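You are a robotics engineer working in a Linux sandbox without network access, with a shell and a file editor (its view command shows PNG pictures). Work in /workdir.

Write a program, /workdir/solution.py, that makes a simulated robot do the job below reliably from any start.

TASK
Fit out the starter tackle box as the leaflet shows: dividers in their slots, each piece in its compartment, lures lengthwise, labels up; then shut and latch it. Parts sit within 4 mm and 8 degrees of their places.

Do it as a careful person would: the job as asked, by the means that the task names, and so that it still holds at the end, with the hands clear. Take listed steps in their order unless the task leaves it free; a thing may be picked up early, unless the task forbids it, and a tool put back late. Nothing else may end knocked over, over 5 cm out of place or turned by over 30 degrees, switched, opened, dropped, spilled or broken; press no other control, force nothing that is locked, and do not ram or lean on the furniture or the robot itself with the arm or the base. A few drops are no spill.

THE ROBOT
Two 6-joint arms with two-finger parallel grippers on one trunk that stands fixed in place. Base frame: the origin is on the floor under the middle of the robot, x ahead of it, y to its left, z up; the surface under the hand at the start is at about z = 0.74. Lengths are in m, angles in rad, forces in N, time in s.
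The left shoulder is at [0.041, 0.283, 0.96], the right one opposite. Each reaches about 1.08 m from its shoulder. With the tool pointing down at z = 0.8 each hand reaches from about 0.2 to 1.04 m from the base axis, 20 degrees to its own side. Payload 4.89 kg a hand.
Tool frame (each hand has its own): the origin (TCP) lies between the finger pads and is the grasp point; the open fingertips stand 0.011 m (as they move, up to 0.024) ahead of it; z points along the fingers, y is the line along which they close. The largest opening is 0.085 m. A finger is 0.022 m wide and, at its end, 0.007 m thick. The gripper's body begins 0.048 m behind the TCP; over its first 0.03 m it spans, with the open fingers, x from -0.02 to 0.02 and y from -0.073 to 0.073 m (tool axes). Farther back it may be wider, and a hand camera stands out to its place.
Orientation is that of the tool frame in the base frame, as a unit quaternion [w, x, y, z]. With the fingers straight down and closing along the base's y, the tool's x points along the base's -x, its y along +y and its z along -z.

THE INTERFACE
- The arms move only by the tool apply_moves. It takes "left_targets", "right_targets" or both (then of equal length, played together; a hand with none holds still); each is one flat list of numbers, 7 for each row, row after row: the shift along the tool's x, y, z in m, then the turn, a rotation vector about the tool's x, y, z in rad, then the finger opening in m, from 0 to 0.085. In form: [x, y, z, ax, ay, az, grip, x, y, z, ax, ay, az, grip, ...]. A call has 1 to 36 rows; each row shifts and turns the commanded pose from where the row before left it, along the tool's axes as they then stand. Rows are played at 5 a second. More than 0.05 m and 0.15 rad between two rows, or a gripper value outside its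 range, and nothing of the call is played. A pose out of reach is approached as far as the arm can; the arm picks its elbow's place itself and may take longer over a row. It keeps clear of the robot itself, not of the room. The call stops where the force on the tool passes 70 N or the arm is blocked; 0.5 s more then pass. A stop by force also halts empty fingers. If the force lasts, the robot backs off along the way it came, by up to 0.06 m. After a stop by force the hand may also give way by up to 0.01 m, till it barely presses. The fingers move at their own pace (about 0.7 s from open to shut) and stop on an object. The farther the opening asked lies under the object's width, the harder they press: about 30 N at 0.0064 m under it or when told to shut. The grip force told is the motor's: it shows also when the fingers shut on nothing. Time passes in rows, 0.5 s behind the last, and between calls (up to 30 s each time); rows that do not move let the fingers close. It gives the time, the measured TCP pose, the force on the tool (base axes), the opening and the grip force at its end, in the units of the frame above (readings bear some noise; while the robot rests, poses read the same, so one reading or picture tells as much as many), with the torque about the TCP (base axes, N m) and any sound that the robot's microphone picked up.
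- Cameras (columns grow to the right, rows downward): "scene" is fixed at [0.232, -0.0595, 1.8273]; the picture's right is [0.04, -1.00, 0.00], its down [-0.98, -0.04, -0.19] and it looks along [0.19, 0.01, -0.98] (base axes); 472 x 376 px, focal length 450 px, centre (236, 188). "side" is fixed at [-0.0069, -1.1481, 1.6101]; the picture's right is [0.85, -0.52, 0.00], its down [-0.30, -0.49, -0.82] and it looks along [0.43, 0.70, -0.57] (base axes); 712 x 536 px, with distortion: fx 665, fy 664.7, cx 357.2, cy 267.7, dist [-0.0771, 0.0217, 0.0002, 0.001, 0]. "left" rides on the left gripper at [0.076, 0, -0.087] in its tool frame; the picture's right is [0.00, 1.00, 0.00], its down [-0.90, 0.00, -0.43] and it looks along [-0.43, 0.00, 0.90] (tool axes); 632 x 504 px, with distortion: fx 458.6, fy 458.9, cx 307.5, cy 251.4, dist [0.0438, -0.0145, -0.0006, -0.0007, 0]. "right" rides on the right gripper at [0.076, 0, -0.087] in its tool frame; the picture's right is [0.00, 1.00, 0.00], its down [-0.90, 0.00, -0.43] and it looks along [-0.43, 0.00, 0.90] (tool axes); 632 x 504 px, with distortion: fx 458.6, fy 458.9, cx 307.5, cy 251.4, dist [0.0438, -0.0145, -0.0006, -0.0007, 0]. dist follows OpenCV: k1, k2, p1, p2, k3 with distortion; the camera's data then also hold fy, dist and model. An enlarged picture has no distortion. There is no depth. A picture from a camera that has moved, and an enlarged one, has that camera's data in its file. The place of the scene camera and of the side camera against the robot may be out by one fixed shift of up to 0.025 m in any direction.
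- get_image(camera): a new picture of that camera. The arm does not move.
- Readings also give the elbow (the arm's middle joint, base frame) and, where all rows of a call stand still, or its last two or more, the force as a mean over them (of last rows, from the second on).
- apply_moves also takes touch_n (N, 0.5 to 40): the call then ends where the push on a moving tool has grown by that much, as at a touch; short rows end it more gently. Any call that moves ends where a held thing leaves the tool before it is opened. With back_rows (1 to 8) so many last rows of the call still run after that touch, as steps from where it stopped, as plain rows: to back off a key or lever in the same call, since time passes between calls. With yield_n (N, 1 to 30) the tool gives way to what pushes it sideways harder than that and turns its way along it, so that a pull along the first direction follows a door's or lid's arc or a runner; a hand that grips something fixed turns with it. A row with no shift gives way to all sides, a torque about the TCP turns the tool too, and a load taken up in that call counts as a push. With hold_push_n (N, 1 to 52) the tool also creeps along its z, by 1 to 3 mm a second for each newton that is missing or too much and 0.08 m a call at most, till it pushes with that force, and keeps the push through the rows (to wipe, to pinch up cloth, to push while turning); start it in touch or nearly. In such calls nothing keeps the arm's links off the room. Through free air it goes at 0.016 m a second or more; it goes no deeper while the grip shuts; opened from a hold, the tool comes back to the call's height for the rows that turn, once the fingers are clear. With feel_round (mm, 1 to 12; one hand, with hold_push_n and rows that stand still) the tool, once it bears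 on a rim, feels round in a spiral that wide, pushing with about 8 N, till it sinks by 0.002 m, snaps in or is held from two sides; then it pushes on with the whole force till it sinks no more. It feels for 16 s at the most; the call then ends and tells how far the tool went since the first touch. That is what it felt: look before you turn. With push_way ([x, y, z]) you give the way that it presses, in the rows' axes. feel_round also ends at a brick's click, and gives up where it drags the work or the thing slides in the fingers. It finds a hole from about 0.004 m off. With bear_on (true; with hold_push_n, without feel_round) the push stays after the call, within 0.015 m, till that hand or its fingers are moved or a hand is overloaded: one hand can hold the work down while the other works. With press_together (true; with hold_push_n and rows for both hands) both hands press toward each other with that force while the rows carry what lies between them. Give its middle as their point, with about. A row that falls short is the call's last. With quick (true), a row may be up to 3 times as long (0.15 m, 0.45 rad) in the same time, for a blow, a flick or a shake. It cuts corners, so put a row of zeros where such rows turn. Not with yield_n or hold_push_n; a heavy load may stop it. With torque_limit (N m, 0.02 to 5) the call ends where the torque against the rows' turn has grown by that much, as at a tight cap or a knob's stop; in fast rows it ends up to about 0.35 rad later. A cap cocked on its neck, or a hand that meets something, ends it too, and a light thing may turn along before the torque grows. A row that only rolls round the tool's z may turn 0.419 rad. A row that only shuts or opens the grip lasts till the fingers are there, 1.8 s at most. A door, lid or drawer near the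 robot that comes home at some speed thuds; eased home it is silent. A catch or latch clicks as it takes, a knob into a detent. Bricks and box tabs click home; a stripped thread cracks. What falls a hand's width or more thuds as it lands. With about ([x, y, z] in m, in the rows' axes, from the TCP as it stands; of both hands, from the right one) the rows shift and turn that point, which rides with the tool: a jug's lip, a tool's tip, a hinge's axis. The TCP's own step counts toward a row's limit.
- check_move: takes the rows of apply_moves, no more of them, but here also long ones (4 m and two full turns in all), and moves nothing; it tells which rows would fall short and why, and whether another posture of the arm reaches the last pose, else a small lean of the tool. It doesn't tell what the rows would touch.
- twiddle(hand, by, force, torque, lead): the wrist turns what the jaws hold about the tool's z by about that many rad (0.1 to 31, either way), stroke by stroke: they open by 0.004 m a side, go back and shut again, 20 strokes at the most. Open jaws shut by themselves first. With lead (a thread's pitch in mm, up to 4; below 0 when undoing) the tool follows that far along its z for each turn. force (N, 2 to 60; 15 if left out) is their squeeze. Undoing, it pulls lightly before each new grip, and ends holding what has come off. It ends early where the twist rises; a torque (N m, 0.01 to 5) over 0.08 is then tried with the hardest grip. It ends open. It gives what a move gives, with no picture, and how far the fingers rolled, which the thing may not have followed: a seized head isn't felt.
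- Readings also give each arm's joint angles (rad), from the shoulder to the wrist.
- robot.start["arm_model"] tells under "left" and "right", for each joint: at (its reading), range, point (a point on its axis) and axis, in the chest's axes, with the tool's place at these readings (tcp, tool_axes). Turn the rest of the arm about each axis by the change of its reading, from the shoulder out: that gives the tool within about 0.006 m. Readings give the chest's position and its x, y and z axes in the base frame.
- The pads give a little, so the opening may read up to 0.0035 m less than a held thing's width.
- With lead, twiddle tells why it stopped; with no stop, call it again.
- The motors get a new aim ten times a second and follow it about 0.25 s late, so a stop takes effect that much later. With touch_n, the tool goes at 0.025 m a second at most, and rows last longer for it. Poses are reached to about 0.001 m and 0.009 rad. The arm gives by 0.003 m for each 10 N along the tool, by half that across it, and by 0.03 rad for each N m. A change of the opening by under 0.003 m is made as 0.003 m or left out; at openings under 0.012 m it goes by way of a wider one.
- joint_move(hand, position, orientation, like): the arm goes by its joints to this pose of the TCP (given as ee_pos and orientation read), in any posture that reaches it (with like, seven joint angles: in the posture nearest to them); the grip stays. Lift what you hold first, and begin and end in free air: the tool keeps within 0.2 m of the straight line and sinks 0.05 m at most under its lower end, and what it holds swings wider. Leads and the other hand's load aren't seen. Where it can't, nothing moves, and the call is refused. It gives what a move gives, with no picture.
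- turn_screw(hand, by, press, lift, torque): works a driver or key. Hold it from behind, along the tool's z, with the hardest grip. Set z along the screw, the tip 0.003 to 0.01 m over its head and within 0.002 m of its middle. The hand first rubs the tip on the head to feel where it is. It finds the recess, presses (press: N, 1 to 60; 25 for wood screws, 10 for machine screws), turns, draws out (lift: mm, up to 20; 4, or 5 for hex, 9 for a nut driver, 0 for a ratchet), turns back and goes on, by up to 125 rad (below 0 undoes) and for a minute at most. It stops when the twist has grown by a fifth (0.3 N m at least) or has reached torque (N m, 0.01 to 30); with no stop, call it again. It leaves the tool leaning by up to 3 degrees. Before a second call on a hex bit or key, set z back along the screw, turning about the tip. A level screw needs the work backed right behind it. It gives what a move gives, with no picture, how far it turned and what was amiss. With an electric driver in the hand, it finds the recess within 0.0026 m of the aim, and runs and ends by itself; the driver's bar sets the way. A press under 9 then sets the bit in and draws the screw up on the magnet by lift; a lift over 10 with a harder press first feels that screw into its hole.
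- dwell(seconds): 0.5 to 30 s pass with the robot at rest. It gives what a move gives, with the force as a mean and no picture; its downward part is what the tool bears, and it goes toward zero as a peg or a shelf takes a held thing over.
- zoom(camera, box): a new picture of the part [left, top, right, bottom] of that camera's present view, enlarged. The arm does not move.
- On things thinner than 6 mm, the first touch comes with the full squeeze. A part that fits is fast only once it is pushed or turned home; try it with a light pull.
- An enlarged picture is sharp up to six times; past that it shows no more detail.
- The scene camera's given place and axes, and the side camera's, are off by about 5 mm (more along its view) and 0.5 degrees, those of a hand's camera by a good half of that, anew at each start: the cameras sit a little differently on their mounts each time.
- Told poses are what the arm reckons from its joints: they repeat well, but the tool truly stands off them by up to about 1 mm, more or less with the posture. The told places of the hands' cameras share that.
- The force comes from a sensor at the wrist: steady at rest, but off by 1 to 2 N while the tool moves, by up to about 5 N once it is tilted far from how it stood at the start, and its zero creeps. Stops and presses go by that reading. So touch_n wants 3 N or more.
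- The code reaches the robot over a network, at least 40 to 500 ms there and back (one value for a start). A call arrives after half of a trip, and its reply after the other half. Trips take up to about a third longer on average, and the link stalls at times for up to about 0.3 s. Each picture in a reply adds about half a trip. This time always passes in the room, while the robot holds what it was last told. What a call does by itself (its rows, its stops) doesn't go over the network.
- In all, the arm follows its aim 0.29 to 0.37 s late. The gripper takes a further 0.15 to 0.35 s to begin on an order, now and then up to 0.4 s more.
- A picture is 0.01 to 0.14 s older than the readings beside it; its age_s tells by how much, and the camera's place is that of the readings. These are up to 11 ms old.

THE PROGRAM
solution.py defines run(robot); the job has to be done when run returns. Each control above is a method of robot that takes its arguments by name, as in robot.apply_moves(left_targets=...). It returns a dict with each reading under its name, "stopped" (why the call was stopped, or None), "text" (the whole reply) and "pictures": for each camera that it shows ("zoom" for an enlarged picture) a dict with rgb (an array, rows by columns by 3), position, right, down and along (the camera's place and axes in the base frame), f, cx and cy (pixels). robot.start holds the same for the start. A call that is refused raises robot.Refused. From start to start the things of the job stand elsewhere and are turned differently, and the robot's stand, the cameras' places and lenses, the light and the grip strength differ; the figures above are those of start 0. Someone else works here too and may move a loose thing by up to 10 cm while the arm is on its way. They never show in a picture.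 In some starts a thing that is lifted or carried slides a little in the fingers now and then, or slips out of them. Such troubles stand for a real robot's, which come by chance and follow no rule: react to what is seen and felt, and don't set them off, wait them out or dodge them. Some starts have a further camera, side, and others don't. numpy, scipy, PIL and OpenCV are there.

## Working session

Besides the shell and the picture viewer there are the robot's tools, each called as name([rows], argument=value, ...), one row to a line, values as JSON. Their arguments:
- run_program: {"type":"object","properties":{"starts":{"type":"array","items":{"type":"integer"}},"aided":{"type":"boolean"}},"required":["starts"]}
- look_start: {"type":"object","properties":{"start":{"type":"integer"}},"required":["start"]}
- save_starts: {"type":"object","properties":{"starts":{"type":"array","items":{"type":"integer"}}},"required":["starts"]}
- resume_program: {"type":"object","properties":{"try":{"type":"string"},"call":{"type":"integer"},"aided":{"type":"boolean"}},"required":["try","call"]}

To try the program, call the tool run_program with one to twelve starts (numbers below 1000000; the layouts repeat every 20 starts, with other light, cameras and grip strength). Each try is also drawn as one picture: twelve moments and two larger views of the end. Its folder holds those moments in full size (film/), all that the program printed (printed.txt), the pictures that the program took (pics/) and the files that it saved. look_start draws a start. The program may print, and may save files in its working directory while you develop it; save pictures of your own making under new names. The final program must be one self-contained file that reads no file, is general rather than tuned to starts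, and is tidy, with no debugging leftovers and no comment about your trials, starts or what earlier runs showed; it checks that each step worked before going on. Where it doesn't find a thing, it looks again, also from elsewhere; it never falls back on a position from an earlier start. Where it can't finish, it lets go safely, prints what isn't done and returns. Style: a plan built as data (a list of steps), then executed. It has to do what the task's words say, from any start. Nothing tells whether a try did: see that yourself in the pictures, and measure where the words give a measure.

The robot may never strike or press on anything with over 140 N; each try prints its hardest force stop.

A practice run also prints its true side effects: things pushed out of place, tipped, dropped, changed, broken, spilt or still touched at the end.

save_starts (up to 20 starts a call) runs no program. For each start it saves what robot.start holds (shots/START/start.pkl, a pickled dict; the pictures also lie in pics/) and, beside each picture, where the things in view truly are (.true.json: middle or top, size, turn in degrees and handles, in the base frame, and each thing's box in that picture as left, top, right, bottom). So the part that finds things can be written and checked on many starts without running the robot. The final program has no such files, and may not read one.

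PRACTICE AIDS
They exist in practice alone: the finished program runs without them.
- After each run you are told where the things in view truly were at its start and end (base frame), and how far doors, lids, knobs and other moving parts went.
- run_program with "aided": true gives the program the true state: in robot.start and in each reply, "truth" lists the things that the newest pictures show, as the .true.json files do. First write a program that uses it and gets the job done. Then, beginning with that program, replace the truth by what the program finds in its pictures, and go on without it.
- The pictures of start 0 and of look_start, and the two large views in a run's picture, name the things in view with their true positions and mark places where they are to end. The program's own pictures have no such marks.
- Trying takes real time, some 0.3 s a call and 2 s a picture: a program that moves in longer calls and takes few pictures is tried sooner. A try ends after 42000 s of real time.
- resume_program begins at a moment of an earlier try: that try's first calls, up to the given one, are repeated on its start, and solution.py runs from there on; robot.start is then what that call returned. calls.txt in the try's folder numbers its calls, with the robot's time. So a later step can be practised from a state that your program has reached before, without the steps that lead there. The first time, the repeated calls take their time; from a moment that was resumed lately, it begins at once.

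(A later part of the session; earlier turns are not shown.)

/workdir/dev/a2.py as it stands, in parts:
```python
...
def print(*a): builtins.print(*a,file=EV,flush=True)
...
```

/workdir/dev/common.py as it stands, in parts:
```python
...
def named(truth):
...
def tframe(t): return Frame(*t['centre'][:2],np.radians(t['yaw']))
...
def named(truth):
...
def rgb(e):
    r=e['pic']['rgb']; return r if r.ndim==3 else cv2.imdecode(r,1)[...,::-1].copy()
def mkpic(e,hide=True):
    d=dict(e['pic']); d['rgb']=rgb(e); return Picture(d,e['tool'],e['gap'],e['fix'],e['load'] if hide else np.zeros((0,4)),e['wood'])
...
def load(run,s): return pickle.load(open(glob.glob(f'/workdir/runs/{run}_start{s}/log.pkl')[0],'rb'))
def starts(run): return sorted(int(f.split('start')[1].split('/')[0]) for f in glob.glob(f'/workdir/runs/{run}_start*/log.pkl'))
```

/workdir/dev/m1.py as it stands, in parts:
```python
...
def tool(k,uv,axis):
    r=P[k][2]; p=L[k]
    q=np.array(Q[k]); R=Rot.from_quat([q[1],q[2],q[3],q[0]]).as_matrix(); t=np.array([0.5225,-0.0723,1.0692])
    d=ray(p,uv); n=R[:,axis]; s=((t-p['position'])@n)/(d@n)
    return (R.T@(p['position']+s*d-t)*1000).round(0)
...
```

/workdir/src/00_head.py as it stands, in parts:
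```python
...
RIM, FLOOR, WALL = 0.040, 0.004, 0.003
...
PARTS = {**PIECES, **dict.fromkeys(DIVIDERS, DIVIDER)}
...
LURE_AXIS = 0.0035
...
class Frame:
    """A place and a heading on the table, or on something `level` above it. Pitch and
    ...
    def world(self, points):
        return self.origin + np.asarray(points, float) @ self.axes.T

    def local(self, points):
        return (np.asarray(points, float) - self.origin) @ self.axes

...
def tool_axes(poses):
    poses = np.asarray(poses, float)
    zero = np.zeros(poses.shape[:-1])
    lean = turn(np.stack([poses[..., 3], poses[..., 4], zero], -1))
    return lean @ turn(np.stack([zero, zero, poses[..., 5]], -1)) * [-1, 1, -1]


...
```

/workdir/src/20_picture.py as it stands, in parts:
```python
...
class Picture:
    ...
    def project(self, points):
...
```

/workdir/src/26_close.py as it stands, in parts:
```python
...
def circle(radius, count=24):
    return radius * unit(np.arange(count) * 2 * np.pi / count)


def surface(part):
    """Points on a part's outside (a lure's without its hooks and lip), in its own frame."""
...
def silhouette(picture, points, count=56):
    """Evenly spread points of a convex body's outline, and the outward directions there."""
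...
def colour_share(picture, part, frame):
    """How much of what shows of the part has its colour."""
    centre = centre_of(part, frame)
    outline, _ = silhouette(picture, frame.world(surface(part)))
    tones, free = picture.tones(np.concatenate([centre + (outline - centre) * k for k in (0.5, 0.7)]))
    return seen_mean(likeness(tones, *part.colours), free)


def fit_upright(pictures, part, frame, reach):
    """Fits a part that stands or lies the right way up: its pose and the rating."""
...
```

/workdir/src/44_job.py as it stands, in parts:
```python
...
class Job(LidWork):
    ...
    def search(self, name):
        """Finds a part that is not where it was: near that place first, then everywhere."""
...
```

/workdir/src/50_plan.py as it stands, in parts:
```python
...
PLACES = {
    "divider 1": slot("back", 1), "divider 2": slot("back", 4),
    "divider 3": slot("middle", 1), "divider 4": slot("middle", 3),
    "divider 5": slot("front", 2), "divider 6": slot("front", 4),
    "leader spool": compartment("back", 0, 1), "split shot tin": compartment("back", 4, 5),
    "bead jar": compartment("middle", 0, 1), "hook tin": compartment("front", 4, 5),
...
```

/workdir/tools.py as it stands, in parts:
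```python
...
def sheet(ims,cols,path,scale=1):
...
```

run_program(starts=[113,114,115,116,117,118,119,101,123,132], aided=true)

```text
start 113: the program ran to its end; ended at 2165 s after 1011 calls; force stops 0; side effects: none; picture: runs/022_start113/film.png
truly, at the start (base frame, m): starter tackle box middle [0.711, -0.04, 0.76], turned -49.0 degrees; divider middle [0.677, 0.311, 0.762], turned -109.0 degrees; divider middle [0.665, 0.278, 0.762], turned -109.0 degrees; divider middle [0.654, 0.246, 0.762], turned -109.0 degrees; divider middle [0.643, 0.214, 0.762], turned -109.0 degrees; divider middle [0.632, 0.182, 0.762], turned -109.0 degrees; divider middle [0.621, 0.15, 0.762], turned -109.0 degrees; leader spool middle [0.408, 0.057, 0.749], turned 34.0 degrees; popper middle [0.566, -0.457, 0.749], turned 168.0 degrees; split shot tin middle [0.526, 0.405, 0.75], turned -119.0 degrees; bead jar middle [0.696, 0.427, 0.754], turned -69.0 degrees; bobber middle [0.53, -0.235, 0.756], turned 18.0 degrees; crankbait middle [0.715, -0.447, 0.748], turned 166.0 degrees; crankbait middle [0.542, -0.373, 0.748], turned -131.0 degrees; cannonball sinker middle [0.758, -0.219, 0.753], turned -101.0 degrees; hook tin middle [0.505, 0.312, 0.75], turned -2.0 degrees
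truly, at the end (base frame, m): starter tackle box middle [0.711, -0.042, 0.76], turned -49.0 degrees; divider middle [0.721, 0.04, 0.761], turned -49.0 degrees; divider middle [0.794, -0.043, 0.761], turned -49.0 degrees; divider middle [0.675, -0.001, 0.761], turned -49.0 degrees; divider middle [0.723, -0.055, 0.761], turned -49.0 degrees; divider middle [0.654, -0.068, 0.761], turned -49.0 degrees; divider middle [0.701, -0.123, 0.761], turned -49.0 degrees; leader spool middle [0.702, 0.061, 0.753], turned 74.0 degrees; popper middle [0.757, -0.001, 0.753], turned -51.0 degrees; split shot tin middle [0.809, -0.063, 0.754], turned -113.0 degrees; bead jar middle [0.657, 0.02, 0.758], turned -58.0 degrees; bobber middle [0.7, -0.027, 0.76], turned 58.0 degrees; crankbait middle [0.756, -0.092, 0.752], turned -49.0 degrees; crankbait middle [0.622, -0.031, 0.752], turned -50.0 degrees; cannonball sinker middle [0.679, -0.092, 0.757], turned -157.0 degrees; hook tin middle [0.72, -0.144, 0.754], turned 3.0 degrees

start 114: the program ran to its end; ended at 403 s after 158 calls; force stops 0; side effects: none; picture: runs/022_start114/film.png
truly, at the start (base frame, m): starter tackle box middle [0.554, -0.03, 0.76], turned -13.0 degrees; divider middle [0.611, 0.336, 0.762], turned -75.0 degrees; divider middle [0.62, 0.304, 0.762], turned -75.0 degrees; divider middle [0.629, 0.271, 0.762], turned -75.0 degrees; divider middle [0.638, 0.238, 0.762], turned -75.0 degrees; divider middle [0.646, 0.205, 0.762], turned -75.0 degrees; divider middle [0.655, 0.172, 0.762], turned -75.0 degrees; leader spool middle [0.44, 0.144, 0.749], turned 33.0 degrees; popper middle [0.485, -0.296, 0.749], turned 61.0 degrees; split shot tin middle [0.537, 0.477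, 0.75], turned 57.0 degrees; bead jar middle [0.428, 0.351, 0.754], turned 40.0 degrees; bobber middle [0.555, -0.31, 0.756], turned -76.0 degrees; crankbait middle [0.749, -0.253, 0.748], turned -81.0 degrees; crankbait middle [0.457, -0.444, 0.748], turned -141.0 degrees; cannonball sinker middle [0.398, -0.208, 0.753], turned -40.0 degrees; hook tin middle [0.513, 0.292, 0.75], turned 41.0 degrees
truly, at the end (base frame, m): starter tackle box middle [0.554, -0.031, 0.76], turned -13.0 degrees; divider middle [0.611, 0.336, 0.762], turned -75.0 degrees; divider middle [0.62, 0.304, 0.762], turned -75.0 degrees; divider middle [0.629, 0.271, 0.762], turned -75.0 degrees; divider middle [0.638, 0.238, 0.762], turned -75.0 degrees; divider middle [0.646, 0.205, 0.762], turned -75.0 degrees; divider middle [0.655, 0.172, 0.762], turned -75.0 degrees; leader spool middle [0.44, 0.144, 0.749], turned 33.0 degrees; popper middle [0.485, -0.296, 0.749], turned 61.0 degrees; split shot tin middle [0.537, 0.477, 0.75], turned 57.0 degrees; bead jar middle [0.428, 0.351, 0.754], turned 40.0 degrees; bobber middle [0.555, -0.31, 0.756], turned -76.0 degrees; crankbait middle [0.749, -0.253, 0.748], turned -81.0 degrees; crankbait middle [0.457, -0.444, 0.748], turned -141.0 degrees; cannonball sinker middle [0.398, -0.208, 0.753], turned -40.0 degrees; hook tin middle [0.513, 0.292, 0.75], turned 41.0 degrees

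start 115: the program ran to its end; ended at 2120 s after 1044 calls; force stops 0; side effects: none; picture: runs/022_start115/film.png
truly, at the start (base frame, m): starter tackle box middle [0.741, -0.045, 0.76], turned 2.0 degrees; divider middle [0.65, 0.272, 0.762], turned -87.0 degrees; divider middle [0.652, 0.238, 0.762], turned -87.0 degrees; divider middle [0.653, 0.204, 0.762], turned -87.0 degrees; divider middle [0.655, 0.17, 0.762], turned -87.0 degrees; divider middle [0.657, 0.136, 0.762], turned -87.0 degrees; divider middle [0.658, 0.102, 0.762], turned -87.0 degrees; leader spool middle [0.48, 0.226, 0.749], turned -76.0 degrees; popper middle [0.594, -0.483, 0.749], turned 120.0 degrees; split shot tin middle [0.911, 0.077, 0.75], turned 31.0 degrees; bead jar middle [0.458, 0.313, 0.754], turned -103.0 degrees; bobber middle [0.649, -0.232, 0.756], turned -49.0 degrees; crankbait middle [0.572, -0.14, 0.748], turned -125.0 degrees; crankbait middle [0.47, -0.288, 0.748], turned -62.0 degrees; cannonball sinker middle [0.49, -0.217, 0.753], turned 14.0 degrees; hook tin middle [0.804, 0.208, 0.75], turned -113.0 degrees
truly, at the end (base frame, m): starter tackle box middle [0.682, -0.027, 0.76], turned 22.0 degrees; divider middle [0.608, 0.01, 0.761], turned 22.0 degrees; divider middle [0.711, 0.05, 0.761], turned -158.0 degrees; divider middle [0.631, -0.047, 0.761], turned -158.0 degrees; divider middle [0.699, -0.021, 0.761], turned -158.0 degrees; divider middle [0.688, -0.09, 0.761], turned -158.0 degrees; divider middle [0.755, -0.064, 0.761], turned -158.0 degrees; leader spool middle [0.584, 0.006, 0.753], turned -150.0 degrees; popper middle [0.662, 0.034, 0.753], turned 20.0 degrees; split shot tin middle [0.741, 0.062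, 0.754], turned 24.0 degrees; bead jar middle [0.605, -0.054, 0.758], turned -79.0 degrees; bobber middle [0.666, -0.03, 0.76], turned -117.0 degrees; crankbait middle [0.745, 0.0, 0.752], turned 22.0 degrees; crankbait middle [0.646, -0.104, 0.752], turned 23.0 degrees; cannonball sinker middle [0.726, -0.087, 0.757], turned -40.0 degrees; hook tin middle [0.781, -0.05, 0.754], turned -3.0 degrees

start 116: the program ran to its end; ended at 404 s after 158 calls; force stops 0; side effects: none; picture: runs/022_start116/film.png
truly, at the start (base frame, m): starter tackle box middle [0.557, -0.078, 0.76], turned 35.0 degrees; divider middle [0.581, 0.28, 0.762], turned -88.0 degrees; divider middle [0.582, 0.246, 0.762], turned -88.0 degrees; divider middle [0.583, 0.212, 0.762], turned -88.0 degrees; divider middle [0.584, 0.178, 0.762], turned -88.0 degrees; divider middle [0.585, 0.144, 0.762], turned -88.0 degrees; divider middle [0.586, 0.11, 0.762], turned -88.0 degrees; leader spool middle [0.411, 0.185, 0.749], turned -48.0 degrees; popper middle [0.663, -0.389, 0.749], turned 103.0 degrees; split shot tin middle [0.424, 0.277, 0.75], turned 1.0 degrees; bead jar middle [0.348, 0.351, 0.754], turned 150.0 degrees; bobber middle [0.439, -0.287, 0.756], turned 16.0 degrees; crankbait middle [0.355, -0.224, 0.748], turned -133.0 degrees; crankbait middle [0.479, -0.385, 0.748], turned -65.0 degrees; cannonball sinker middle [0.33, -0.155, 0.753], turned -155.0 degrees; hook tin middle [0.73, 0.235, 0.75], turned 39.0 degrees
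truly, at the end (base frame, m): starter tackle box middle [0.557, -0.079, 0.76], turned 36.0 degrees; divider middle [0.581, 0.28, 0.762], turned -88.0 degrees; divider middle [0.582, 0.246, 0.762], turned -88.0 degrees; divider middle [0.583, 0.212, 0.762], turned -88.0 degrees; divider middle [0.584, 0.178, 0.762], turned -88.0 degrees; divider middle [0.585, 0.144, 0.762], turned -88.0 degrees; divider middle [0.586, 0.11, 0.762], turned -88.0 degrees; leader spool middle [0.411, 0.185, 0.749], turned -48.0 degrees; popper middle [0.663, -0.389, 0.749], turned 103.0 degrees; split shot tin middle [0.424, 0.277, 0.75], turned 1.0 degrees; bead jar middle [0.348, 0.351, 0.754], turned 150.0 degrees; bobber middle [0.439, -0.287, 0.756], turned 16.0 degrees; crankbait middle [0.355, -0.224, 0.748], turned -133.0 degrees; crankbait middle [0.479, -0.385, 0.748], turned -65.0 degrees; cannonball sinker middle [0.33, -0.155, 0.753], turned -155.0 degrees; hook tin middle [0.73, 0.235, 0.75], turned 39.0 degrees

start 117: the program ran to its end; ended at 764 s after 436 calls; force stops 0; side effects: none; picture: runs/022_start117/film.png
truly, at the start (base frame, m): starter tackle box middle [0.539, 0.009, 0.76], turned 147.0 degrees; divider middle [0.578, 0.352, 0.762], turned -89.0 degrees; divider middle [0.578, 0.318, 0.762], turned -89.0 degrees; divider middle [0.579, 0.284, 0.762], turned -89.0 degrees; divider middle [0.579, 0.25, 0.762], turned -89.0 degrees; divider middle [0.579, 0.216, 0.762], turned -89.0 degrees; divider middle [0.58, 0.182, 0.762], turned -89.0 degrees; leader spool middle [0.438, 0.235, 0.749], turned 162.0 degrees; popper middle [0.709, -0.339, 0.749], turned 110.0 degrees; split shot tin middle [0.672, 0.316, 0.75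], turned 0.0 degrees; bead jar middle [0.664, 0.449, 0.754], turned -25.0 degrees; bobber middle [0.439, -0.228, 0.756], turned 162.0 degrees; crankbait middle [0.508, -0.245, 0.748], turned -118.0 degrees; crankbait middle [0.369, -0.388, 0.748], turned 152.0 degrees; cannonball sinker middle [0.539, -0.352, 0.753], turned -143.0 degrees; hook tin middle [0.341, 0.108, 0.75], turned -31.0 degrees
truly, at the end (base frame, m): starter tackle box middle [0.538, 0.007, 0.76], turned 146.0 degrees; divider middle [0.55, -0.074, 0.761], turned -34.0 degrees; divider middle [0.458, -0.013, 0.761], turned -34.0 degrees; divider middle [0.584, -0.024, 0.761], turned -34.0 degrees; divider middle [0.523, 0.017, 0.761], turned -33.0 degrees; divider middle [0.587, 0.049, 0.761], turned -34.0 degrees; divider middle [0.526, 0.088, 0.761], turned -33.0 degrees; leader spool middle [0.575, -0.091, 0.753], turned -140.0 degrees; popper middle [0.507, -0.045, 0.753], turned 145.0 degrees; split shot tin middle [0.436, 0.002, 0.754], turned 56.0 degrees; bead jar middle [0.607, -0.038, 0.758], turned -30.0 degrees; bobber middle [0.553, -0.003, 0.76], turned -141.0 degrees; crankbait middle [0.484, 0.043, 0.752], turned 147.0 degrees; crankbait middle [0.627, 0.021, 0.752], turned 146.0 degrees; cannonball sinker middle [0.557, 0.068, 0.757], turned -88.0 degrees; hook tin middle [0.502, 0.104, 0.754], turned -41.0 degrees

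start 118: the program ran to its end; ended at 770 s after 415 calls; force stops 0; side effects: kit lid is still touched; picture: runs/022_start118/film.png
truly, at the start (base frame, m): starter tackle box middle [0.554, -0.143, 0.76], turned -114.0 degrees; divider middle [0.553, 0.25, 0.762], turned -70.0 degrees; divider middle [0.565, 0.218, 0.762], turned -70.0 degrees; divider middle [0.576, 0.186, 0.762], turned -70.0 degrees; divider middle [0.588, 0.154, 0.762], turned -70.0 degrees; divider middle [0.599, 0.122, 0.762], turned -70.0 degrees; divider middle [0.61, 0.09, 0.762], turned -70.0 degrees; leader spool middle [0.41, 0.11, 0.749], turned -96.0 degrees; popper middle [0.562, -0.379, 0.749], turned 133.0 degrees; split shot tin middle [0.754, 0.023, 0.75], turned 97.0 degrees; bead jar middle [0.739, 0.199, 0.754], turned -71.0 degrees; bobber middle [0.516, -0.457, 0.756], turned -66.0 degrees; crankbait middle [0.562, -0.574, 0.748], turned -29.0 degrees; crankbait middle [0.44, -0.363, 0.748], turned -178.0 degrees; cannonball sinker middle [0.423, -0.496, 0.753], turned 124.0 degrees; hook tin middle [0.455, 0.251, 0.75], turned -18.0 degrees
truly, at the end (base frame, m): starter tackle box middle [0.554, -0.13, 0.76], turned -116.0 degrees; divider middle [0.633, -0.108, 0.761], turned -116.0 degrees; divider middle [0.584, -0.206, 0.761], turned -116.0 degrees; divider middle [0.578, -0.081, 0.761], turned -117.0 degrees; divider middle [0.546, -0.146, 0.761], turned -116.0 degrees; divider middle [0.507, -0.087, 0.761], turned -117.0 degrees; divider middle [0.475, -0.152, 0.761], turned -116.0 degrees; leader spool middle [0.644, -0.083, 0.753], turned -126.0 degrees; popper middle [0.608, -0.158, 0.753], turned -118.0 degrees; split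 shot tin middle [0.571, -0.23, 0.754], turned 78.0 degrees; bead jar middle [0.59, -0.055, 0.758], turned -69.0 degrees; bobber middle [0.516, -0.457, 0.756], turned -66.0 degrees; crankbait middle [0.562, -0.574, 0.748], turned -29.0 degrees; crankbait middle [0.44, -0.363, 0.748], turned -178.0 degrees; cannonball sinker middle [0.423, -0.496, 0.753], turned 124.0 degrees; hook tin middle [0.462, -0.178, 0.754], turned -11.0 degrees

start 119: the program ran to its end; ended at 314 s after 126 calls; force stops 0; side effects: none; picture: runs/022_start119/film.png
truly, at the start (base frame, m): starter tackle box middle [0.677, -0.099, 0.76], turned -21.0 degrees; divider middle [0.658, 0.24, 0.762], turned -86.0 degrees; divider middle [0.66, 0.206, 0.762], turned -86.0 degrees; divider middle [0.663, 0.172, 0.762], turned -86.0 degrees; divider middle [0.665, 0.139, 0.762], turned -86.0 degrees; divider middle [0.668, 0.105, 0.762], turned -86.0 degrees; divider middle [0.671, 0.071, 0.762], turned -86.0 degrees; leader spool middle [0.469, -0.036, 0.749], turned -151.0 degrees; popper middle [0.431, -0.199, 0.749], turned 76.0 degrees; split shot tin middle [0.458, 0.154, 0.75], turned -27.0 degrees; bead jar middle [0.516, 0.292, 0.754], turned -58.0 degrees; bobber middle [0.677, -0.483, 0.756], turned -50.0 degrees; crankbait middle [0.462, -0.1, 0.748], turned -8.0 degrees; crankbait middle [0.544, -0.418, 0.748], turned 167.0 degrees; cannonball sinker middle [0.619, -0.366, 0.753], turned 8.0 degrees; hook tin middle [0.812, 0.271, 0.75], turned 164.0 degrees
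truly, at the end (base frame, m): starter tackle box middle [0.677, -0.1, 0.76], turned -21.0 degrees; divider middle [0.658, 0.24, 0.762], turned -86.0 degrees; divider middle [0.66, 0.206, 0.762], turned -86.0 degrees; divider middle [0.663, 0.172, 0.762], turned -86.0 degrees; divider middle [0.665, 0.139, 0.762], turned -86.0 degrees; divider middle [0.668, 0.105, 0.762], turned -86.0 degrees; divider middle [0.671, 0.071, 0.762], turned -86.0 degrees; leader spool middle [0.469, -0.036, 0.749], turned -151.0 degrees; popper middle [0.431, -0.199, 0.749], turned 76.0 degrees; split shot tin middle [0.458, 0.154, 0.75], turned -27.0 degrees; bead jar middle [0.516, 0.292, 0.754], turned -58.0 degrees; bobber middle [0.677, -0.483, 0.756], turned -50.0 degrees; crankbait middle [0.462, -0.1, 0.748], turned -8.0 degrees; crankbait middle [0.544, -0.418, 0.748], turned 167.0 degrees; cannonball sinker middle [0.619, -0.366, 0.753], turned 8.0 degrees; hook tin middle [0.812, 0.271, 0.75], turned 164.0 degrees

start 101: the program ran to its end; ended at 333 s after 128 calls; force stops 0; side effects: none; picture: runs/022_start101/film.png
truly, at the start (base frame, m): starter tackle box middle [0.661, -0.011, 0.76], turned 4.0 degrees; divider middle [0.554, 0.315, 0.762], turned -58.0 degrees; divider middle [0.572, 0.286, 0.762], turned -58.0 degrees; divider middle [0.59, 0.257, 0.762], turned -58.0 degrees; divider middle [0.608, 0.228, 0.762], turned -58.0 degrees; divider middle [0.626, 0.2, 0.762], turned -58.0 degrees; divider middle [0.644, 0.171, 0.762], turned -58.0 degrees; leader spool middle [0.5, 0.012, 0.749], turned 80.0 degrees; popper middle [0.391, -0.331, 0.749], turned 132.0 degrees; split shot tin middle [0.377, 0.074, 0.75], turned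 -130.0 degrees; bead jar middle [0.322, 0.194, 0.754], turned 3.0 degrees; bobber middle [0.624, -0.285, 0.756], turned 32.0 degrees; crankbait middle [0.394, -0.024, 0.748], turned 174.0 degrees; crankbait middle [0.492, -0.069, 0.748], turned -112.0 degrees; cannonball sinker middle [0.528, -0.388, 0.753], turned 5.0 degrees; hook tin middle [0.427, 0.2, 0.75], turned 143.0 degrees
truly, at the end (base frame, m): starter tackle box middle [0.661, -0.012, 0.76], turned 4.0 degrees; divider middle [0.554, 0.315, 0.762], turned -58.0 degrees; divider middle [0.572, 0.286, 0.762], turned -58.0 degrees; divider middle [0.59, 0.257, 0.762], turned -58.0 degrees; divider middle [0.608, 0.228, 0.762], turned -58.0 degrees; divider middle [0.626, 0.2, 0.762], turned -58.0 degrees; divider middle [0.644, 0.171, 0.762], turned -58.0 degrees; leader spool middle [0.5, 0.012, 0.749], turned 80.0 degrees; popper middle [0.391, -0.331, 0.749], turned 132.0 degrees; split shot tin middle [0.377, 0.074, 0.75], turned -130.0 degrees; bead jar middle [0.322, 0.194, 0.754], turned 3.0 degrees; bobber middle [0.624, -0.285, 0.756], turned 32.0 degrees; crankbait middle [0.394, -0.024, 0.748], turned 174.0 degrees; crankbait middle [0.492, -0.069, 0.748], turned -112.0 degrees; cannonball sinker middle [0.528, -0.388, 0.753], turned 5.0 degrees; hook tin middle [0.427, 0.2, 0.75], turned 143.0 degrees

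start 123: the program ran to its end; ended at 238 s after 130 calls; force stops 0; side effects: none; picture: runs/022_start123/film.png
truly, at the start (base frame, m): starter tackle box middle [0.584, -0.101, 0.76], turned -139.0 degrees; divider middle [0.697, 0.253, 0.762], turned -89.0 degrees; divider middle [0.698, 0.219, 0.762], turned -89.0 degrees; divider middle [0.699, 0.185, 0.762], turned -89.0 degrees; divider middle [0.699, 0.151, 0.762], turned -89.0 degrees; divider middle [0.7, 0.117, 0.762], turned -89.0 degrees; divider middle [0.701, 0.083, 0.762], turned -89.0 degrees; leader spool middle [0.795, 0.178, 0.749], turned 86.0 degrees; popper middle [0.566, -0.284, 0.749], turned 173.0 degrees; split shot tin middle [0.694, 0.315, 0.75], turned 168.0 degrees; bead jar middle [0.53, 0.283, 0.754], turned -19.0 degrees; bobber middle [0.799, -0.016, 0.756], turned -32.0 degrees; crankbait middle [0.701, -0.535, 0.748], turned -73.0 degrees; crankbait middle [0.498, -0.391, 0.748], turned 54.0 degrees; cannonball sinker middle [0.431, -0.37, 0.753], turned -168.0 degrees; hook tin middle [0.511, 0.143, 0.75], turned -140.0 degrees
truly, at the end (base frame, m): starter tackle box middle [0.584, -0.102, 0.76], turned -139.0 degrees; divider middle [0.666, -0.112, 0.761], turned -139.0 degrees; divider middle [0.584, -0.184, 0.761], turned -139.0 degrees; divider middle [0.626, -0.065, 0.761], turned -139.0 degrees; divider middle [0.571, -0.114, 0.761], turned -139.0 degrees; divider middle [0.696, 0.116, 0.768], turned -89.0 degrees; divider middle [0.701, 0.083, 0.762], turned -89.0 degrees; leader spool middle [0.795, 0.178, 0.749], turned 86.0 degrees; popper middle [0.566, -0.284, 0.749], turned 173.0 degrees; split shot tin middle [0.694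, 0.315, 0.75], turned 168.0 degrees; bead jar middle [0.53, 0.283, 0.754], turned -19.0 degrees; bobber middle [0.799, -0.016, 0.756], turned -32.0 degrees; crankbait middle [0.701, -0.535, 0.748], turned -73.0 degrees; crankbait middle [0.498, -0.391, 0.748], turned 54.0 degrees; cannonball sinker middle [0.431, -0.37, 0.753], turned -168.0 degrees; hook tin middle [0.511, 0.143, 0.75], turned -140.0 degrees

start 132: the program ran to its end; ended at 972 s after 309 calls; force stops 0; side effects: none; picture: runs/022_start132/film.png
truly, at the start (base frame, m): starter tackle box middle [0.549, -0.091, 0.76], turned 79.0 degrees; divider middle [0.515, 0.27, 0.762], turned -95.0 degrees; divider middle [0.512, 0.237, 0.762], turned -95.0 degrees; divider middle [0.509, 0.203, 0.762], turned -95.0 degrees; divider middle [0.505, 0.169, 0.762], turned -95.0 degrees; divider middle [0.502, 0.135, 0.762], turned -95.0 degrees; divider middle [0.499, 0.101, 0.762], turned -95.0 degrees; leader spool middle [0.344, 0.258, 0.749], turned 172.0 degrees; popper middle [0.31, -0.475, 0.749], turned -141.0 degrees; split shot tin middle [0.521, 0.388, 0.75], turned 22.0 degrees; bead jar middle [0.716, 0.258, 0.754], turned 123.0 degrees; bobber middle [0.414, -0.288, 0.756], turned 162.0 degrees; crankbait middle [0.34, -0.32, 0.748], turned 138.0 degrees; crankbait middle [0.458, -0.417, 0.748], turned 105.0 degrees; cannonball sinker middle [0.348, -0.171, 0.753], turned 95.0 degrees; hook tin middle [0.644, 0.12, 0.75], turned -35.0 degrees
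truly, at the end (base frame, m): starter tackle box middle [0.591, -0.001, 0.76], turned 60.0 degrees; divider middle [0.51, -0.019, 0.761], turned -120.0 degrees; divider middle [0.313, 0.158, 0.758], turned -90.0 degrees; divider middle [0.462, -0.202, 0.757], turned -90.0 degrees; divider middle [0.515, 0.217, 0.762], turned -85.0 degrees; divider middle [0.373, -0.081, 0.758], turned 0.0 degrees; divider middle [0.592, -0.231, 0.757], turned -90.0 degrees; leader spool middle [0.344, 0.258, 0.749], turned 172.0 degrees; popper middle [0.31, -0.475, 0.749], turned -141.0 degrees; split shot tin middle [0.521, 0.388, 0.75], turned 22.0 degrees; bobber middle [0.414, -0.288, 0.756], turned 162.0 degrees; crankbait middle [0.34, -0.32, 0.748], turned 138.0 degrees; crankbait middle [0.458, -0.417, 0.748], turned 105.0 degrees; cannonball sinker middle [0.348, -0.171, 0.753], turned 95.0 degrees; hook tin middle [0.645, 0.121, 0.75], turned -35.0 degrees; starter box lid middle [0.45, 0.081, 0.849], turned to 135.0 degrees (shut 0.0, open 135.0)
truly, parts that move: starter box lid turns from 0 (shut) to 135 (open) degrees: 135 at the start, 135 to 135 on the way, 135 at the end
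CRASH
```

```bash
cd /workdir && cat > dev/ev.py <<'E'
import sys,glob,re,collections
for f in sorted(glob.glob(f'/workdir/runs/{sys.argv[1]}_start*/events.txt')):
    s=f.split('start')[1].split('/')[0]
    if len(sys.argv)>2 and s not in sys.argv[2:]: continue
    C=collections.Counter(); last=''
    for l in open(f):
        l=l.rstrip()
        if ' > ' in l: last=l.split()[0]; continue
        if l.startswith('  '):
            m=re.search(r'(MISS.*|LOCERR \w+ \w*|BOX False.*|heard: (?!click).*|STOP (?!.*(sank|held from)).{0,70}|Error.*)',l)
            if m: C[m[1][:80]]+=1
        elif l: C[l[:130]]+=1
    print('==',s,'t',last,'; '.join(k+(f' x{n}' if n>1 else '') for k,n in C.items()))
E
python dev/ev.py 022 | cut -c1-1300
```

```text
== 101 t 204 survey behind box: there is no place to look from x10; Not done: survey behind box, stow divider 1, stow divider 2, stow divider 3, stow divider 4, stow divider 5, stow divider 6, stow 
== 113 t 1428 BOX False 0.0 put x2; BOX False 0.0 examine x23; MISS popper 2 x88; stow popper: the popper does not sit in its place; stow popper: the popper is nowhere to be seen x9; LOCERR green crankbait x2; LOCERR sinker ; stow sinker: the sinker does not sit in its place; Not done: stow popper, stow leader spool, stow split shot tin, stow bead jar, stow hook tin, stow green crankbait, stow purple cra
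== 114 t 237 survey behind box: there is no place to look from x10; Not done: survey behind box, stow divider 1, stow divider 2, stow divider 3, stow divider 4, stow divider 5, stow divider 6, stow 
== 115 t 1414 BOX False 0.0 put x9; stow divider 1: the divider 1 does not stand in its slot; stow divider 3: the divider 3 does not go into its place; stow divider 4: the divider 4 does not go into its place x4; stow divider 5: the divider 5 does not stand in its slot; LOCERR popper ; BOX False 0.0 examine x36; MISS popper 2 x78; stow popper: the popper does not sit in its place; stow popper: there is no place to look from x7; LOCERR green crankbait; stow popper: the popper is nowhere to be seen x2; Not done: stow popper, stow leader spool, stow split shot tin, stow bead jar, stow hook tin, stow green crankbait, stow purple cra
== 116 t 241 survey behind box: there is no place to look from x10; Not done: survey behind box, stow divider 1, stow divider 2, stow divider 3, stow divider 4, stow divider 5, stow divider 6, stow 
== 117 t 714 LOCERR popper ; BOX False 0.0 put; BOX False 0.0 examine x2; heard: thud; The box is fitted out, shut and latched.
== 118 t 770 BOX False 0.0 put x9; stow divider 6: the divider 6 does not go into its place x3; stow leader spool: the leader spool does not sit in its place; BOX False 0.0 examine x7; MISS popper 2 x15; stow popper: the popper does not sit in its place x2; LOCERR popper ; stow popper: there is no place to look from; stow popper: no clear way for the left hand x7; while letting go: no clear way for the left hand x20; stow green crankbait: no clear way for the left hand x10; stow purple crankbait: no clear way for the left hand x10; stow bobber: no clear way for the left hand x10; stow sinker: no clear way for the left hand x10; Not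 done: stow popper, stow green crankbait, stow purple crankbait, stow bobber, stow sinker, stow leader spool, stow split shot t
== 119 t 191 survey behind box: there is no place to look from x10; Not done: survey behind box, stow divider 1, stow divider 2, stow divider 3, stow divider 4, stow divider 5, stow divider 6, stow 
== 123 t 238 BOX False 0.0 put x2; STOP stopped in row 4 (left hand): the held thing left the tool; the comman; stow divider 5: the divider 5 has not come along; stow divider 5: no hand can take the divider 5 x9; stow divider 6: no hand can take the divider 6 x10; Not done: stow divider 5, stow divider 6, stow leader spool, stow split shot tin, stow bead jar, stow hook tin, stow popper, stow 
== 132 t 916 BOX False 0.0 put x23; stow divider 1: the divider 1 does not go into its place x3; stow divider 2: the divider 2 does not go into its place x5; stow divider 3: the divider 3 does not go into its place x5; stow divider 4: the divider 4 does not go into its place x5; stow divider 5: the divider 5 does not go into its place x5; MISS divider 6 1; stow divider 6: the divider 6 is no longer where it was; MISS divider 6 2 x2; Traceback (most recent call last):; ValueError: zero-size array to reduction operation maximum which has no identity
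```

```bash
cd /workdir && sed -n 1,32p runs/022_start132/events.txt | cut -c1-110; tail -22 runs/022_start132/events.txt | grep -A1 File | tail -8 | cut -c1-150; echo; grep -n -A12 "stow divider 5$" runs/022_start123/events.txt | head -12 | cut -c1-150; grep -h RESULT runs/022_start117/events.txt | tail -9; grep -h touch runs/022_start11[37]/events.txt | head -30 | tr '\n' ';'
```

```text
0 > survey
  seen 15 rack [502. 188.] bar [916. 476.]
13 > calibrate left
45 > calibrate right
69 > survey behind box
  seen 15 rack [502. 188.] bar [916. 476.]
69 > stow divider 1
  69 pick left lean 0 
  92 BOX True 2.2 put
  116 BOX False 0.0 put
stow divider 1: the divider 1 does not go into its place
  120 BOX True 5.5 put
  144 BOX False 0.0 put
stow divider 1: the divider 1 does not go into its place
  148 BOX True 4.9 put
  172 BOX False 0.0 put
stow divider 1: the divider 1 does not go into its place
  176 BOX True 5.9 put
  193 touch 0.1 
194 > stow divider 2
  194 pick left lean 0 
  209 BOX True 2.6 put
  233 BOX False 0.0 put
stow divider 2: the divider 2 does not go into its place
  238 BOX True 5.1 put
  261 BOX False 0.0 put
stow divider 2: the divider 2 does not go into its place
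  266 BOX True 4.4 put
  290 BOX False 0.0 put
stow divider 2: the divider 2 does not go into its place
  294 BOX True 3.2 put
  318 BOX False 0.0 put
--
  File "solution.py", line 677, in find_part
    return chart.match(model, np.arange(0, np.pi, 0.15) if part.kind == "lure" else (0.0,))
--
  File "solution.py", line 610, in match
    reach = abs(cells).max()
    return umr_maximum(a, axis, None, out, keepdims, initial, where)

23:206 > stow divider 5
24-  206 pick left lean 0 
25-  217 STOP stopped in row 4 (left hand): the held thing left the tool; the commanded pose is now the measured one
26-stow divider 5: the divider 5 has not come along
27-stow divider 5: no hand can take the divider 5
28-stow divider 5: no hand can take the divider 5
29-stow divider 5: no hand can take the divider 5
30-stow divider 5: no hand can take the divider 5
31-238 > stow divider 6
32-stow divider 6: no hand can take the divider 6
33-stow divider 6: no hand can take the divider 6
34-stow divider 6: no hand can take the divider 6
  RESULT leader spool [-2.1 -0.3] yaw 73 tilt 0 boxerr [ 1.5 -0.6]
  RESULT split shot tin [0.5 0.1] yaw -90 tilt 0 boxerr [ 1.5 -1.3]
  RESULT bead jar [ 0.8 -0.7] yaw -177 tilt 0 boxerr [ 1.2 -0.6]
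  RESULT hook tin [ 1.2 -0.2] yaw 173 tilt 0 boxerr [ 0.9 -1.1]
  RESULT popper [-2.3 -0.5] yaw -1 tilt 0 boxerr [ 1.1 -1. ]
  RESULT green crankbait [ 0.5 -0.8] yaw 0 tilt 0 boxerr [ 1.2 -1.7]
  RESULT purple crankbait [-1.3  0.5] yaw 0 tilt 0 boxerr [ 1.  -0.8]
  RESULT bobber [0.2 0.2] yaw 72 tilt 0 boxerr [ 1.2 -0.8]
  RESULT sinker [ 0.4 -0.8] yaw 126 tilt 0 boxerr [ 0.7 -0.9]
  111 touch -0.4 ;  146 touch -0.6 ;  180 touch -0.4 ;  214 touch -0.8 ;  249 touch -0.6 ;  283 touch -0.6 ;  321 touch -0.6 [-7.   0.8];  399 touch -0.4 [-5.2  0.8];  449 touch -0.6 [1.7 3. ];  1172 touch 0.2 [ 1.7 -2.8];  1296 touch 1.4 [-2.7  7.2];  1322 touch 1.0 [ 5.1 -3.9];  1343 touch 1.5 [-0.2  5.6];  1364 touch 0.8 [ -0.7 -21.7];  1390 touch 0.3 [-3.1 -5.8];  1416 touch 1.0 [ 3.3 -4.7];  93 touch 0.7 ;  124 touch 0.5 ;  153 touch 0.7 ;  183 touch 0.8 ;  213 touch 0.6 ;  242 touch 0.3 ;  300 touch 0.8 [-1.4  2.8];  341 touch 0.5 [1.6 4. ];  379 touch 0.6 [-0.6 -4.1];
```

```bash
cd /workdir && cat > v/s.py <<'E'
exec(open('/workdir/dev/common.py').read())
ims=[]
for s in (113,115,118,117):
    E=[e for e in load('022',s) if e['part']=='popper' and e['name']=='examine'][:2]
    for e in E:
        p=mkpic(e); t=named(e['truth'])['popper']; f=Frame(*t['centre'][:2],np.radians(t['yaw']),FLOOR); part=PARTS['popper']
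        r,sc=fit_upright([p],part,f,.014); im=rgb(e)
        o,_=silhouette(p,r.world(surface(part)))
        for q in p.project(o): cv2.circle(im,(int(q[0]),int(q[1])),1,(0,255,255),-1)
        tones,_=p.tones(f.world([[x,LURE_AXIS,.015] for x in (-.02,0,.02)]))
        print(s,'%.2f %.2f'%(sc,colour_share(p,part,r)),f.local(r.origin)*1e3,np.array(tones).T.ravel()); ims.append(im)
tools.sheet(ims,4,'/workdir/v/a.png',.7)
E
python v/s.py
```

```text
113 0.58 0.01 [ 0.1  -0.67  0.  ] [66.07  0.24  0.32 66.11  0.24  0.41 67.99  0.24  0.36]
113 0.33 0.00 [ 3.27 -1.06  0.  ] [62.25  0.35  0.14 61.31  0.31  0.24 64.14  0.29  0.27]
115 0.30 0.00 [ 3.  -0.1  0. ] [65.97  0.31  0.12 65.32  0.31  0.14 63.01  0.29  0.13]
115 0.44 0.57 [2.32 0.04 0.  ] [75.54  0.2   0.24 70.96  0.18  0.3  75.36  0.15  0.34]
118 0.50 0.38 [-0.13  0.74  0.  ] [53.9   0.21  0.24 52.38  0.17  0.4  54.26  0.17  0.41]
118 0.45 0.36 [4.78 1.64 0.  ] [46.72  0.19  0.26 48.62  0.16  0.38 51.97  0.18  0.33]
117 0.69 0.54 [ 1.54 -0.86  0.  ] [46.91  0.15  0.12 42.78  0.14  0.24 42.07  0.11  0.27]
117 0.69 0.46 [ 0.91 -0.55  0.  ] [42.38  0.14 -0.08 42.08  0.12  0.06 47.08  0.13  0.03]
```

View /workdir/v/a.png

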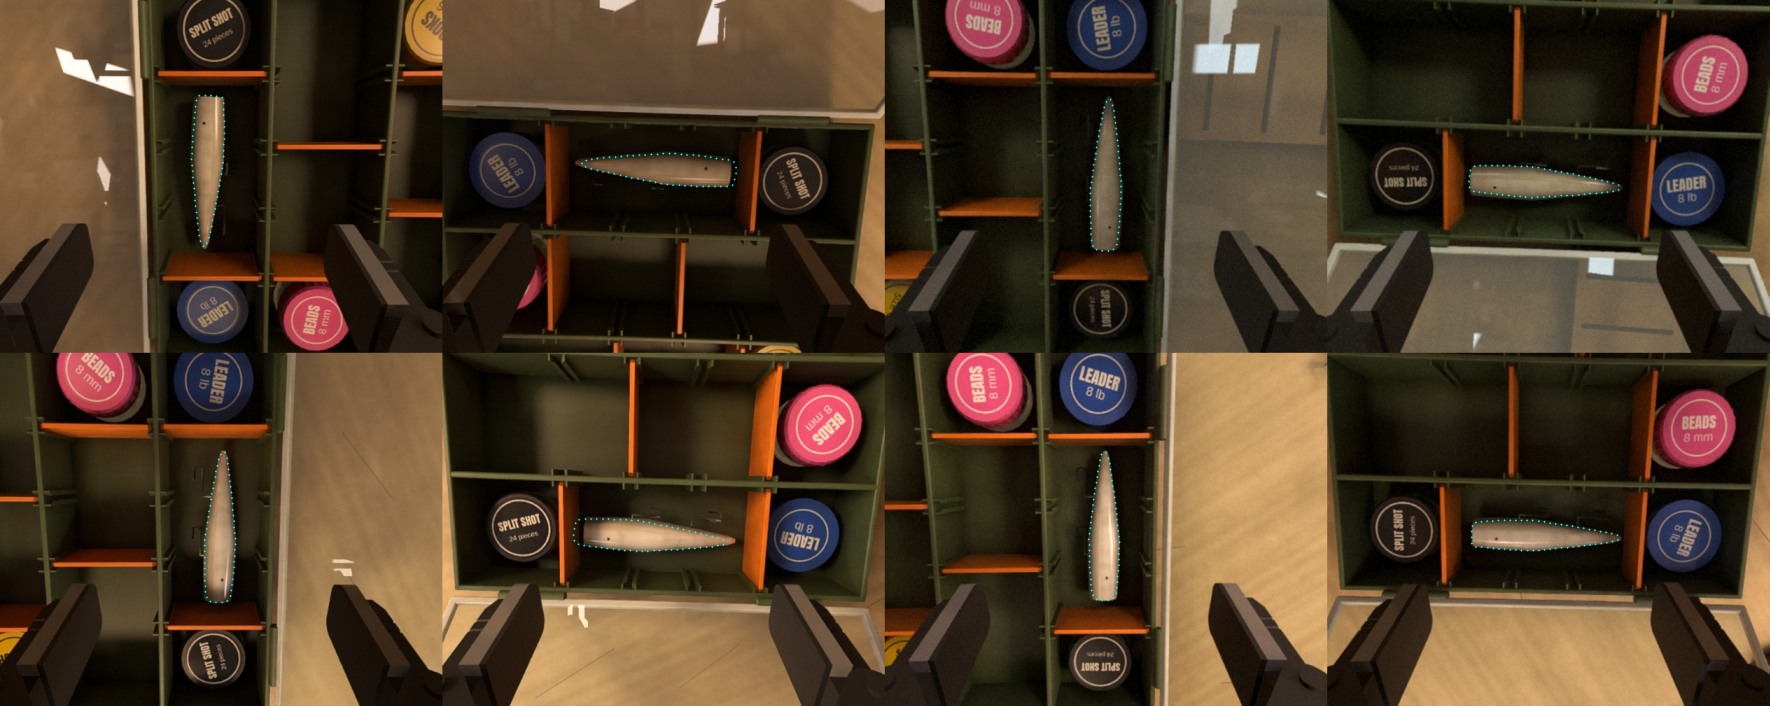

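```bash
cd /workdir && cat > v/s.py <<'E'
exec(open('/workdir/dev/common.py').read())
np.set_printoptions(precision=1)
for s,N in ((132,9),(115,22),(118,99),(117,99),(113,99)):
    print(s); k=0
    for e in load('022',s):
        n=e['part']
        if e['name']!='put' or 'div' not in n: continue
        k+=1
        if k>N: break
        T=named(e['truth']); B=tframe(T['box']); b=Frame(*e['box']); t=T[n]; tool=e['tool']
        inh=(t['centre']-tool[:3])@tool_axes(tool)*1e3; low=tool[2]<.85
        if s in(117,113) and low or s in (115,118) and n[-1] not in '46': continue
        print(n[-1],'low' if low else 'hov','%.0f'%e['time'],'div-slot',(B.local(t['centre'])-[*PLACES[n][:2],.0215])*1e3,'yaw %.0f'%((t['yaw']-T['box']['yaw']+90)%180-90),'tilt',t['tilt'],'inhand',inh,'tool-box yaw %.1f'%((np.degrees(tool[5]-B.yaw))%180-90),'lean',np.degrees(tool[3:5]))
E
python v/s.py; grep -h STOP runs/022_start132/events.txt | head -3;  grep -o "feel.*" runs/022_start132/calls.txt | head -2; ls runs/022_start132
```

```text
132
1 hov 92 div-slot [ 1.9  1.1 94.5] yaw 0 tilt 0 inhand [ 0.6  0.4 25.5] tool-box yaw -0.3 lean [-0.  -0.2]
1 low 116 div-slot [-0.1 -0.1  0.5] yaw 0 tilt 0 inhand [ 0.9  0.5 25. ] tool-box yaw -0.1 lean [ 0.1 -0.4]
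1 hov 120 div-slot [-5.8  2.8 94.5] yaw 0 tilt 0 inhand [ 0.5  0.9 25.7] tool-box yaw -0.2 lean [0.  0.2]
1 low 144 div-slot [ 0.8 -0.6  0.5] yaw 0 tilt 0 inhand [ 0.5  0.4 24.9] tool-box yaw -0.3 lean [-0.  -0.1]
1 hov 148 div-slot [-5.   2.2 95.5] yaw 0 tilt 0 inhand [ 0.4  0.8 24.7] tool-box yaw -0.3 lean [-0.  -0.1]
1 low 172 div-slot [ 0.5 -0.3 -0.5] yaw 0 tilt 0 inhand [ 0.3  0.3 25.6] tool-box yaw -0.3 lean [-0.1 -0.2]
1 hov 176 div-slot [-5.4  2.3 95.5] yaw 0 tilt 0 inhand [ 0.6  0.4 25. ] tool-box yaw -0.3 lean [-0.1 -0.2]
2 hov 209 div-slot [-0.5 -0.9 94.5] yaw 0 tilt 0 inhand [ 0.1  0.3 25.5] tool-box yaw -0.4 lean [-0.2  0. ]
2 low 233 div-slot [ 0.7 -0.4 -0.5] yaw 0 tilt 0 inhand [ 0.5 -0.1 26.2] tool-box yaw 0.3 lean [-0.  -0.2]
115
4 hov 368 div-slot [ 0.8  2.3 94.5] yaw 0 tilt 0 inhand [ 1.3  0.1 26.4] tool-box yaw 0.1 lean [-0.1  0.1]
4 low 390 div-slot [-0.2  0.4 -0.5] yaw 0 tilt 0 inhand [ 1.3  0.4 26.5] tool-box yaw 0.1 lean [-0.3 -0.2]
4 hov 394 div-slot [ 4.6 -3.8 94.5] yaw 0 tilt 0 inhand [ 1.7 -0.1 25.8] tool-box yaw 0.1 lean [-0.1  0.1]
4 low 417 div-slot [-0.2  1.1 -0.5] yaw 0 tilt 0 inhand [ 2.1  0.2 25.7] tool-box yaw -0.4 lean [-0.3 -0.2]
4 hov 421 div-slot [ 4.7 -2.2 94.5] yaw 0 tilt 0 inhand [ 1.9 -0.1 25.5] tool-box yaw -0.4 lean [-0.2  0.2]
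4 low 444 div-slot [-0.2  0.1 -0.5] yaw 0 tilt 0 inhand [ 1.9  0.5 24.9] tool-box yaw 0.1 lean [-0.4  0.1]
4 hov 448 div-slot [ 3.5 -5.1 95.5] yaw 0 tilt 0 inhand [ 1.4 -0.4 24.6] tool-box yaw 0.1 lean [-0.1  0.1]
4 low 471 div-slot [-0.2  1.1 -0.5] yaw 1 tilt 0 inhand [ 2.1  0.2 23.9] tool-box yaw 0.5 lean [-0.4  0.1]
4 hov 474 div-slot [ 4.6 -3.6 96.5] yaw 0 tilt 0 inhand [ 1.9  0.2 23.2] tool-box yaw -0.4 lean [ 0.1 -0.1]
4 low 482 div-slot [ 0.8 -0.3 -0.5] yaw 0 tilt 0 inhand [ 1.6  0.5 24. ] tool-box yaw -0.0 lean [-0.1  0.1]
6 hov 682 div-slot [ 1.3  1.9 93.5] yaw 0 tilt 0 inhand [ 1.  -0.3 27.6] tool-box yaw 0.5 lean [-0.2  0.2]
118
4 hov 213 div-slot [-0.4 -0.8 95.5] yaw 0 tilt 0 inhand [ 0.3 -0.5 24.4] tool-box yaw -0.0 lean [-0.1  0. ]
6 hov 274 div-slot [-0.3 -2.3 95.5] yaw 0 tilt 0 inhand [ 1.   0.  24.9] tool-box yaw 0.2 lean [-0.3  0.2]
6 low 297 div-slot [-0.   0.5 -0.5] yaw 1 tilt 0 inhand [ 1.7 -0.1 25.5] tool-box yaw 1.1 lean [-0.5 -0. ]
6 hov 301 div-slot [ 6.7  0.3 95.5] yaw 1 tilt 0 inhand [ 1.8  0.  24.4] tool-box yaw 1.2 lean [-0.3  0.2]
6 low 324 div-slot [ 0.6  0.1 -0.5] yaw 1 tilt 0 inhand [ 1.9 -0.2 24.9] tool-box yaw 1.0 lean [-0.3  0.1]
6 hov 328 div-slot [ 6.4 -0.4 96.5] yaw 1 tilt 0 inhand [ 1.2 -0.6 24.1] tool-box yaw 0.9 lean [-0.4  0.1]
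6 low 351 div-slot [-0.2  0.1 -0.5] yaw 1 tilt 0 inhand [ 1.7 -0.2 24.5] tool-box yaw 1.0 lean [-0.5 -0. ]
6 hov 355 div-slot [ 7.  -0.7 95.5] yaw 1 tilt 0 inhand [ 1.6  0.2 24.5] tool-box yaw 1.0 lean [-0.3  0.2]
117
1 hov 77 div-slot [ 0.3 -1.  93.5] yaw 1 tilt 0 inhand [-0.2  0.4 26.2] tool-box yaw 0.6 lean [-0.1 -0.1]
2 hov 108 div-slot [ 0.4  1.  93.5] yaw 0 tilt 0 inhand [-0.7  0.  26.2] tool-box yaw 0.2 lean [ 0.1 -0.1]
3 hov 138 div-slot [-0.2  0.1 93.5] yaw 0 tilt 0 inhand [-0.2  0.1 26.1] tool-box yaw 0.1 lean [-0.2  0. ]
4 hov 168 div-slot [-0.2 -0.2 94.5] yaw 0 tilt 0 inhand [-1.6  0.3 25.6] tool-box yaw 0.5 lean [ 0.2 -0.1]
5 hov 197 div-slot [ 0.9 -0.4 93.5] yaw 1 tilt 0 inhand [-0.8  0.6 26.7] tool-box yaw 0.5 lean [-0.1  0.1]
6 hov 227 div-slot [ 0.3  0.1 93.5] yaw 0 tilt 0 inhand [-0.7  0.2 26.3] tool-box yaw -0.0 lean [-0.2 -0.1]
113
1 hov 94 div-slot [-0.6  0.3 93.5] yaw -1 tilt 0 inhand [-0.3  0.1 26.2] tool-box yaw -0.7 lean [ 0. -0.]
2 hov 128 div-slot [-0.9 -0.5 93.5] yaw 0 tilt 0 inhand [-0.4 -0.2 25.7] tool-box yaw -0.1 lean [ 0. -0.]
3 hov 163 div-slot [ 0.1  1.1 93.5] yaw 0 tilt 0 inhand [-0.9 -0.1 26.2] tool-box yaw -0.1 lean [0.2 0.1]
4 hov 197 div-slot [-0.6  0.5 94.5] yaw 0 tilt 0 inhand [-0.6  0.3 25. ] tool-box yaw -0.0 lean [-0.2  0.2]
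5 hov 231 div-slot [-1.5 -1.3 93.5] yaw 0 tilt 0 inhand [-0.2 -0.2 26.7] tool-box yaw -0.0 lean [0.2 0.2]
6 hov 265 div-slot [-1.6  0.2 94.5] yaw 0 tilt 0 inhand [-1.5  0.4 25.6] tool-box yaw 0.3 lean [0.  0.3]
calls.txt
events.txt
film
film.png
log.pkl
pics
printed.txt
room.pkl
solution.py
```

```bash
cd /workdir && cat > v/s.py <<'E'
exec(open('/workdir/dev/common.py').read())
np.set_printoptions(precision=3)
L=load('022',123); ims=[rgb(e) for e in L[-2:]]; print([(e['name'],round(e['time'])) for e in L[-4:]],named(L[-1]['truth'])['divider 5'])
L=load('022',118); e=L[-1]; print(e['name'],e['by'],e['hand'],e['tool'],e['lid'],e['time']); ims.append(rgb(e))
import glob; ims.append(np.array(tools.Image.open(sorted(glob.glob('runs/022_start118/film/*'))[-1]).convert('RGB')))
tools.sheet(ims,4,'/workdir/v/a.png',.7)
import collections
for s in starts('022'):
    L=[e for e in load('022',s) if e['name']=='put' and 'div' in e['part']]; d=[(b['part'][-1],round(b['time']-a['time'])) for a,b in zip(L,L[1:]) if b['tool'][2]<.85]
    if L: print(s,d[:8])
E
python v/s.py; grep -v "MISS\|BOX" runs/022_start118/events.txt | sed -n '/stow popper/,$p' | head -12 | cut -c1-140; tail -4 runs/022_start118/calls.txt | cut -c1-200
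```

```text
[('put', 194), ('aim_at', 209), ('examine', 219), ('examine', 223)] {'name': 'divider', 'centre': [0.696, 0.116, 0.768], 'size': [0.002, 0.057, 0.035], 'yaw': -89.0, 'tilt': 13, 'foot_top_z': [0.745, 0.792]}
views_behind_box search left [ 0.692 -0.15   1.004 -0.007  0.004 -1.482] 1.0471975511965976 769.9
113 []
115 [('1', 23), ('3', 23), ('4', 23), ('4', 23), ('4', 23), ('4', 23), ('4', 8), ('5', 23)]
117 []
118 [('1', 23), ('2', 23), ('3', 8), ('5', 8), ('6', 23), ('6', 23), ('6', 23)]
123 [('2', 8), ('4', 8)]
132 [('1', 24), ('1', 24), ('1', 24), ('2', 24), ('2', 24), ('2', 24), ('2', 24), ('2', 24)]
559 > stow popper
  559 pick right lean 0 
stow popper: the popper does not sit in its place
  640 LOCERR popper [-2.1 -5.8] 2
stow popper: the popper does not sit in its place
stow popper: there is no place to look from
stow popper: no clear way for the left hand
stow popper: no clear way for the left hand
while letting go: no clear way for the left hand
while letting go: no clear way for the left hand
  RESULT popper [ 1.5 -0.2] yaw -2 tilt 0 boxerr [-0.7  0.2]
770 > stow green crankbait
412 763.7 s apply_moves
413 763.8 s get_image
414 769.9 s apply_moves
415 770.0 s get_image
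```

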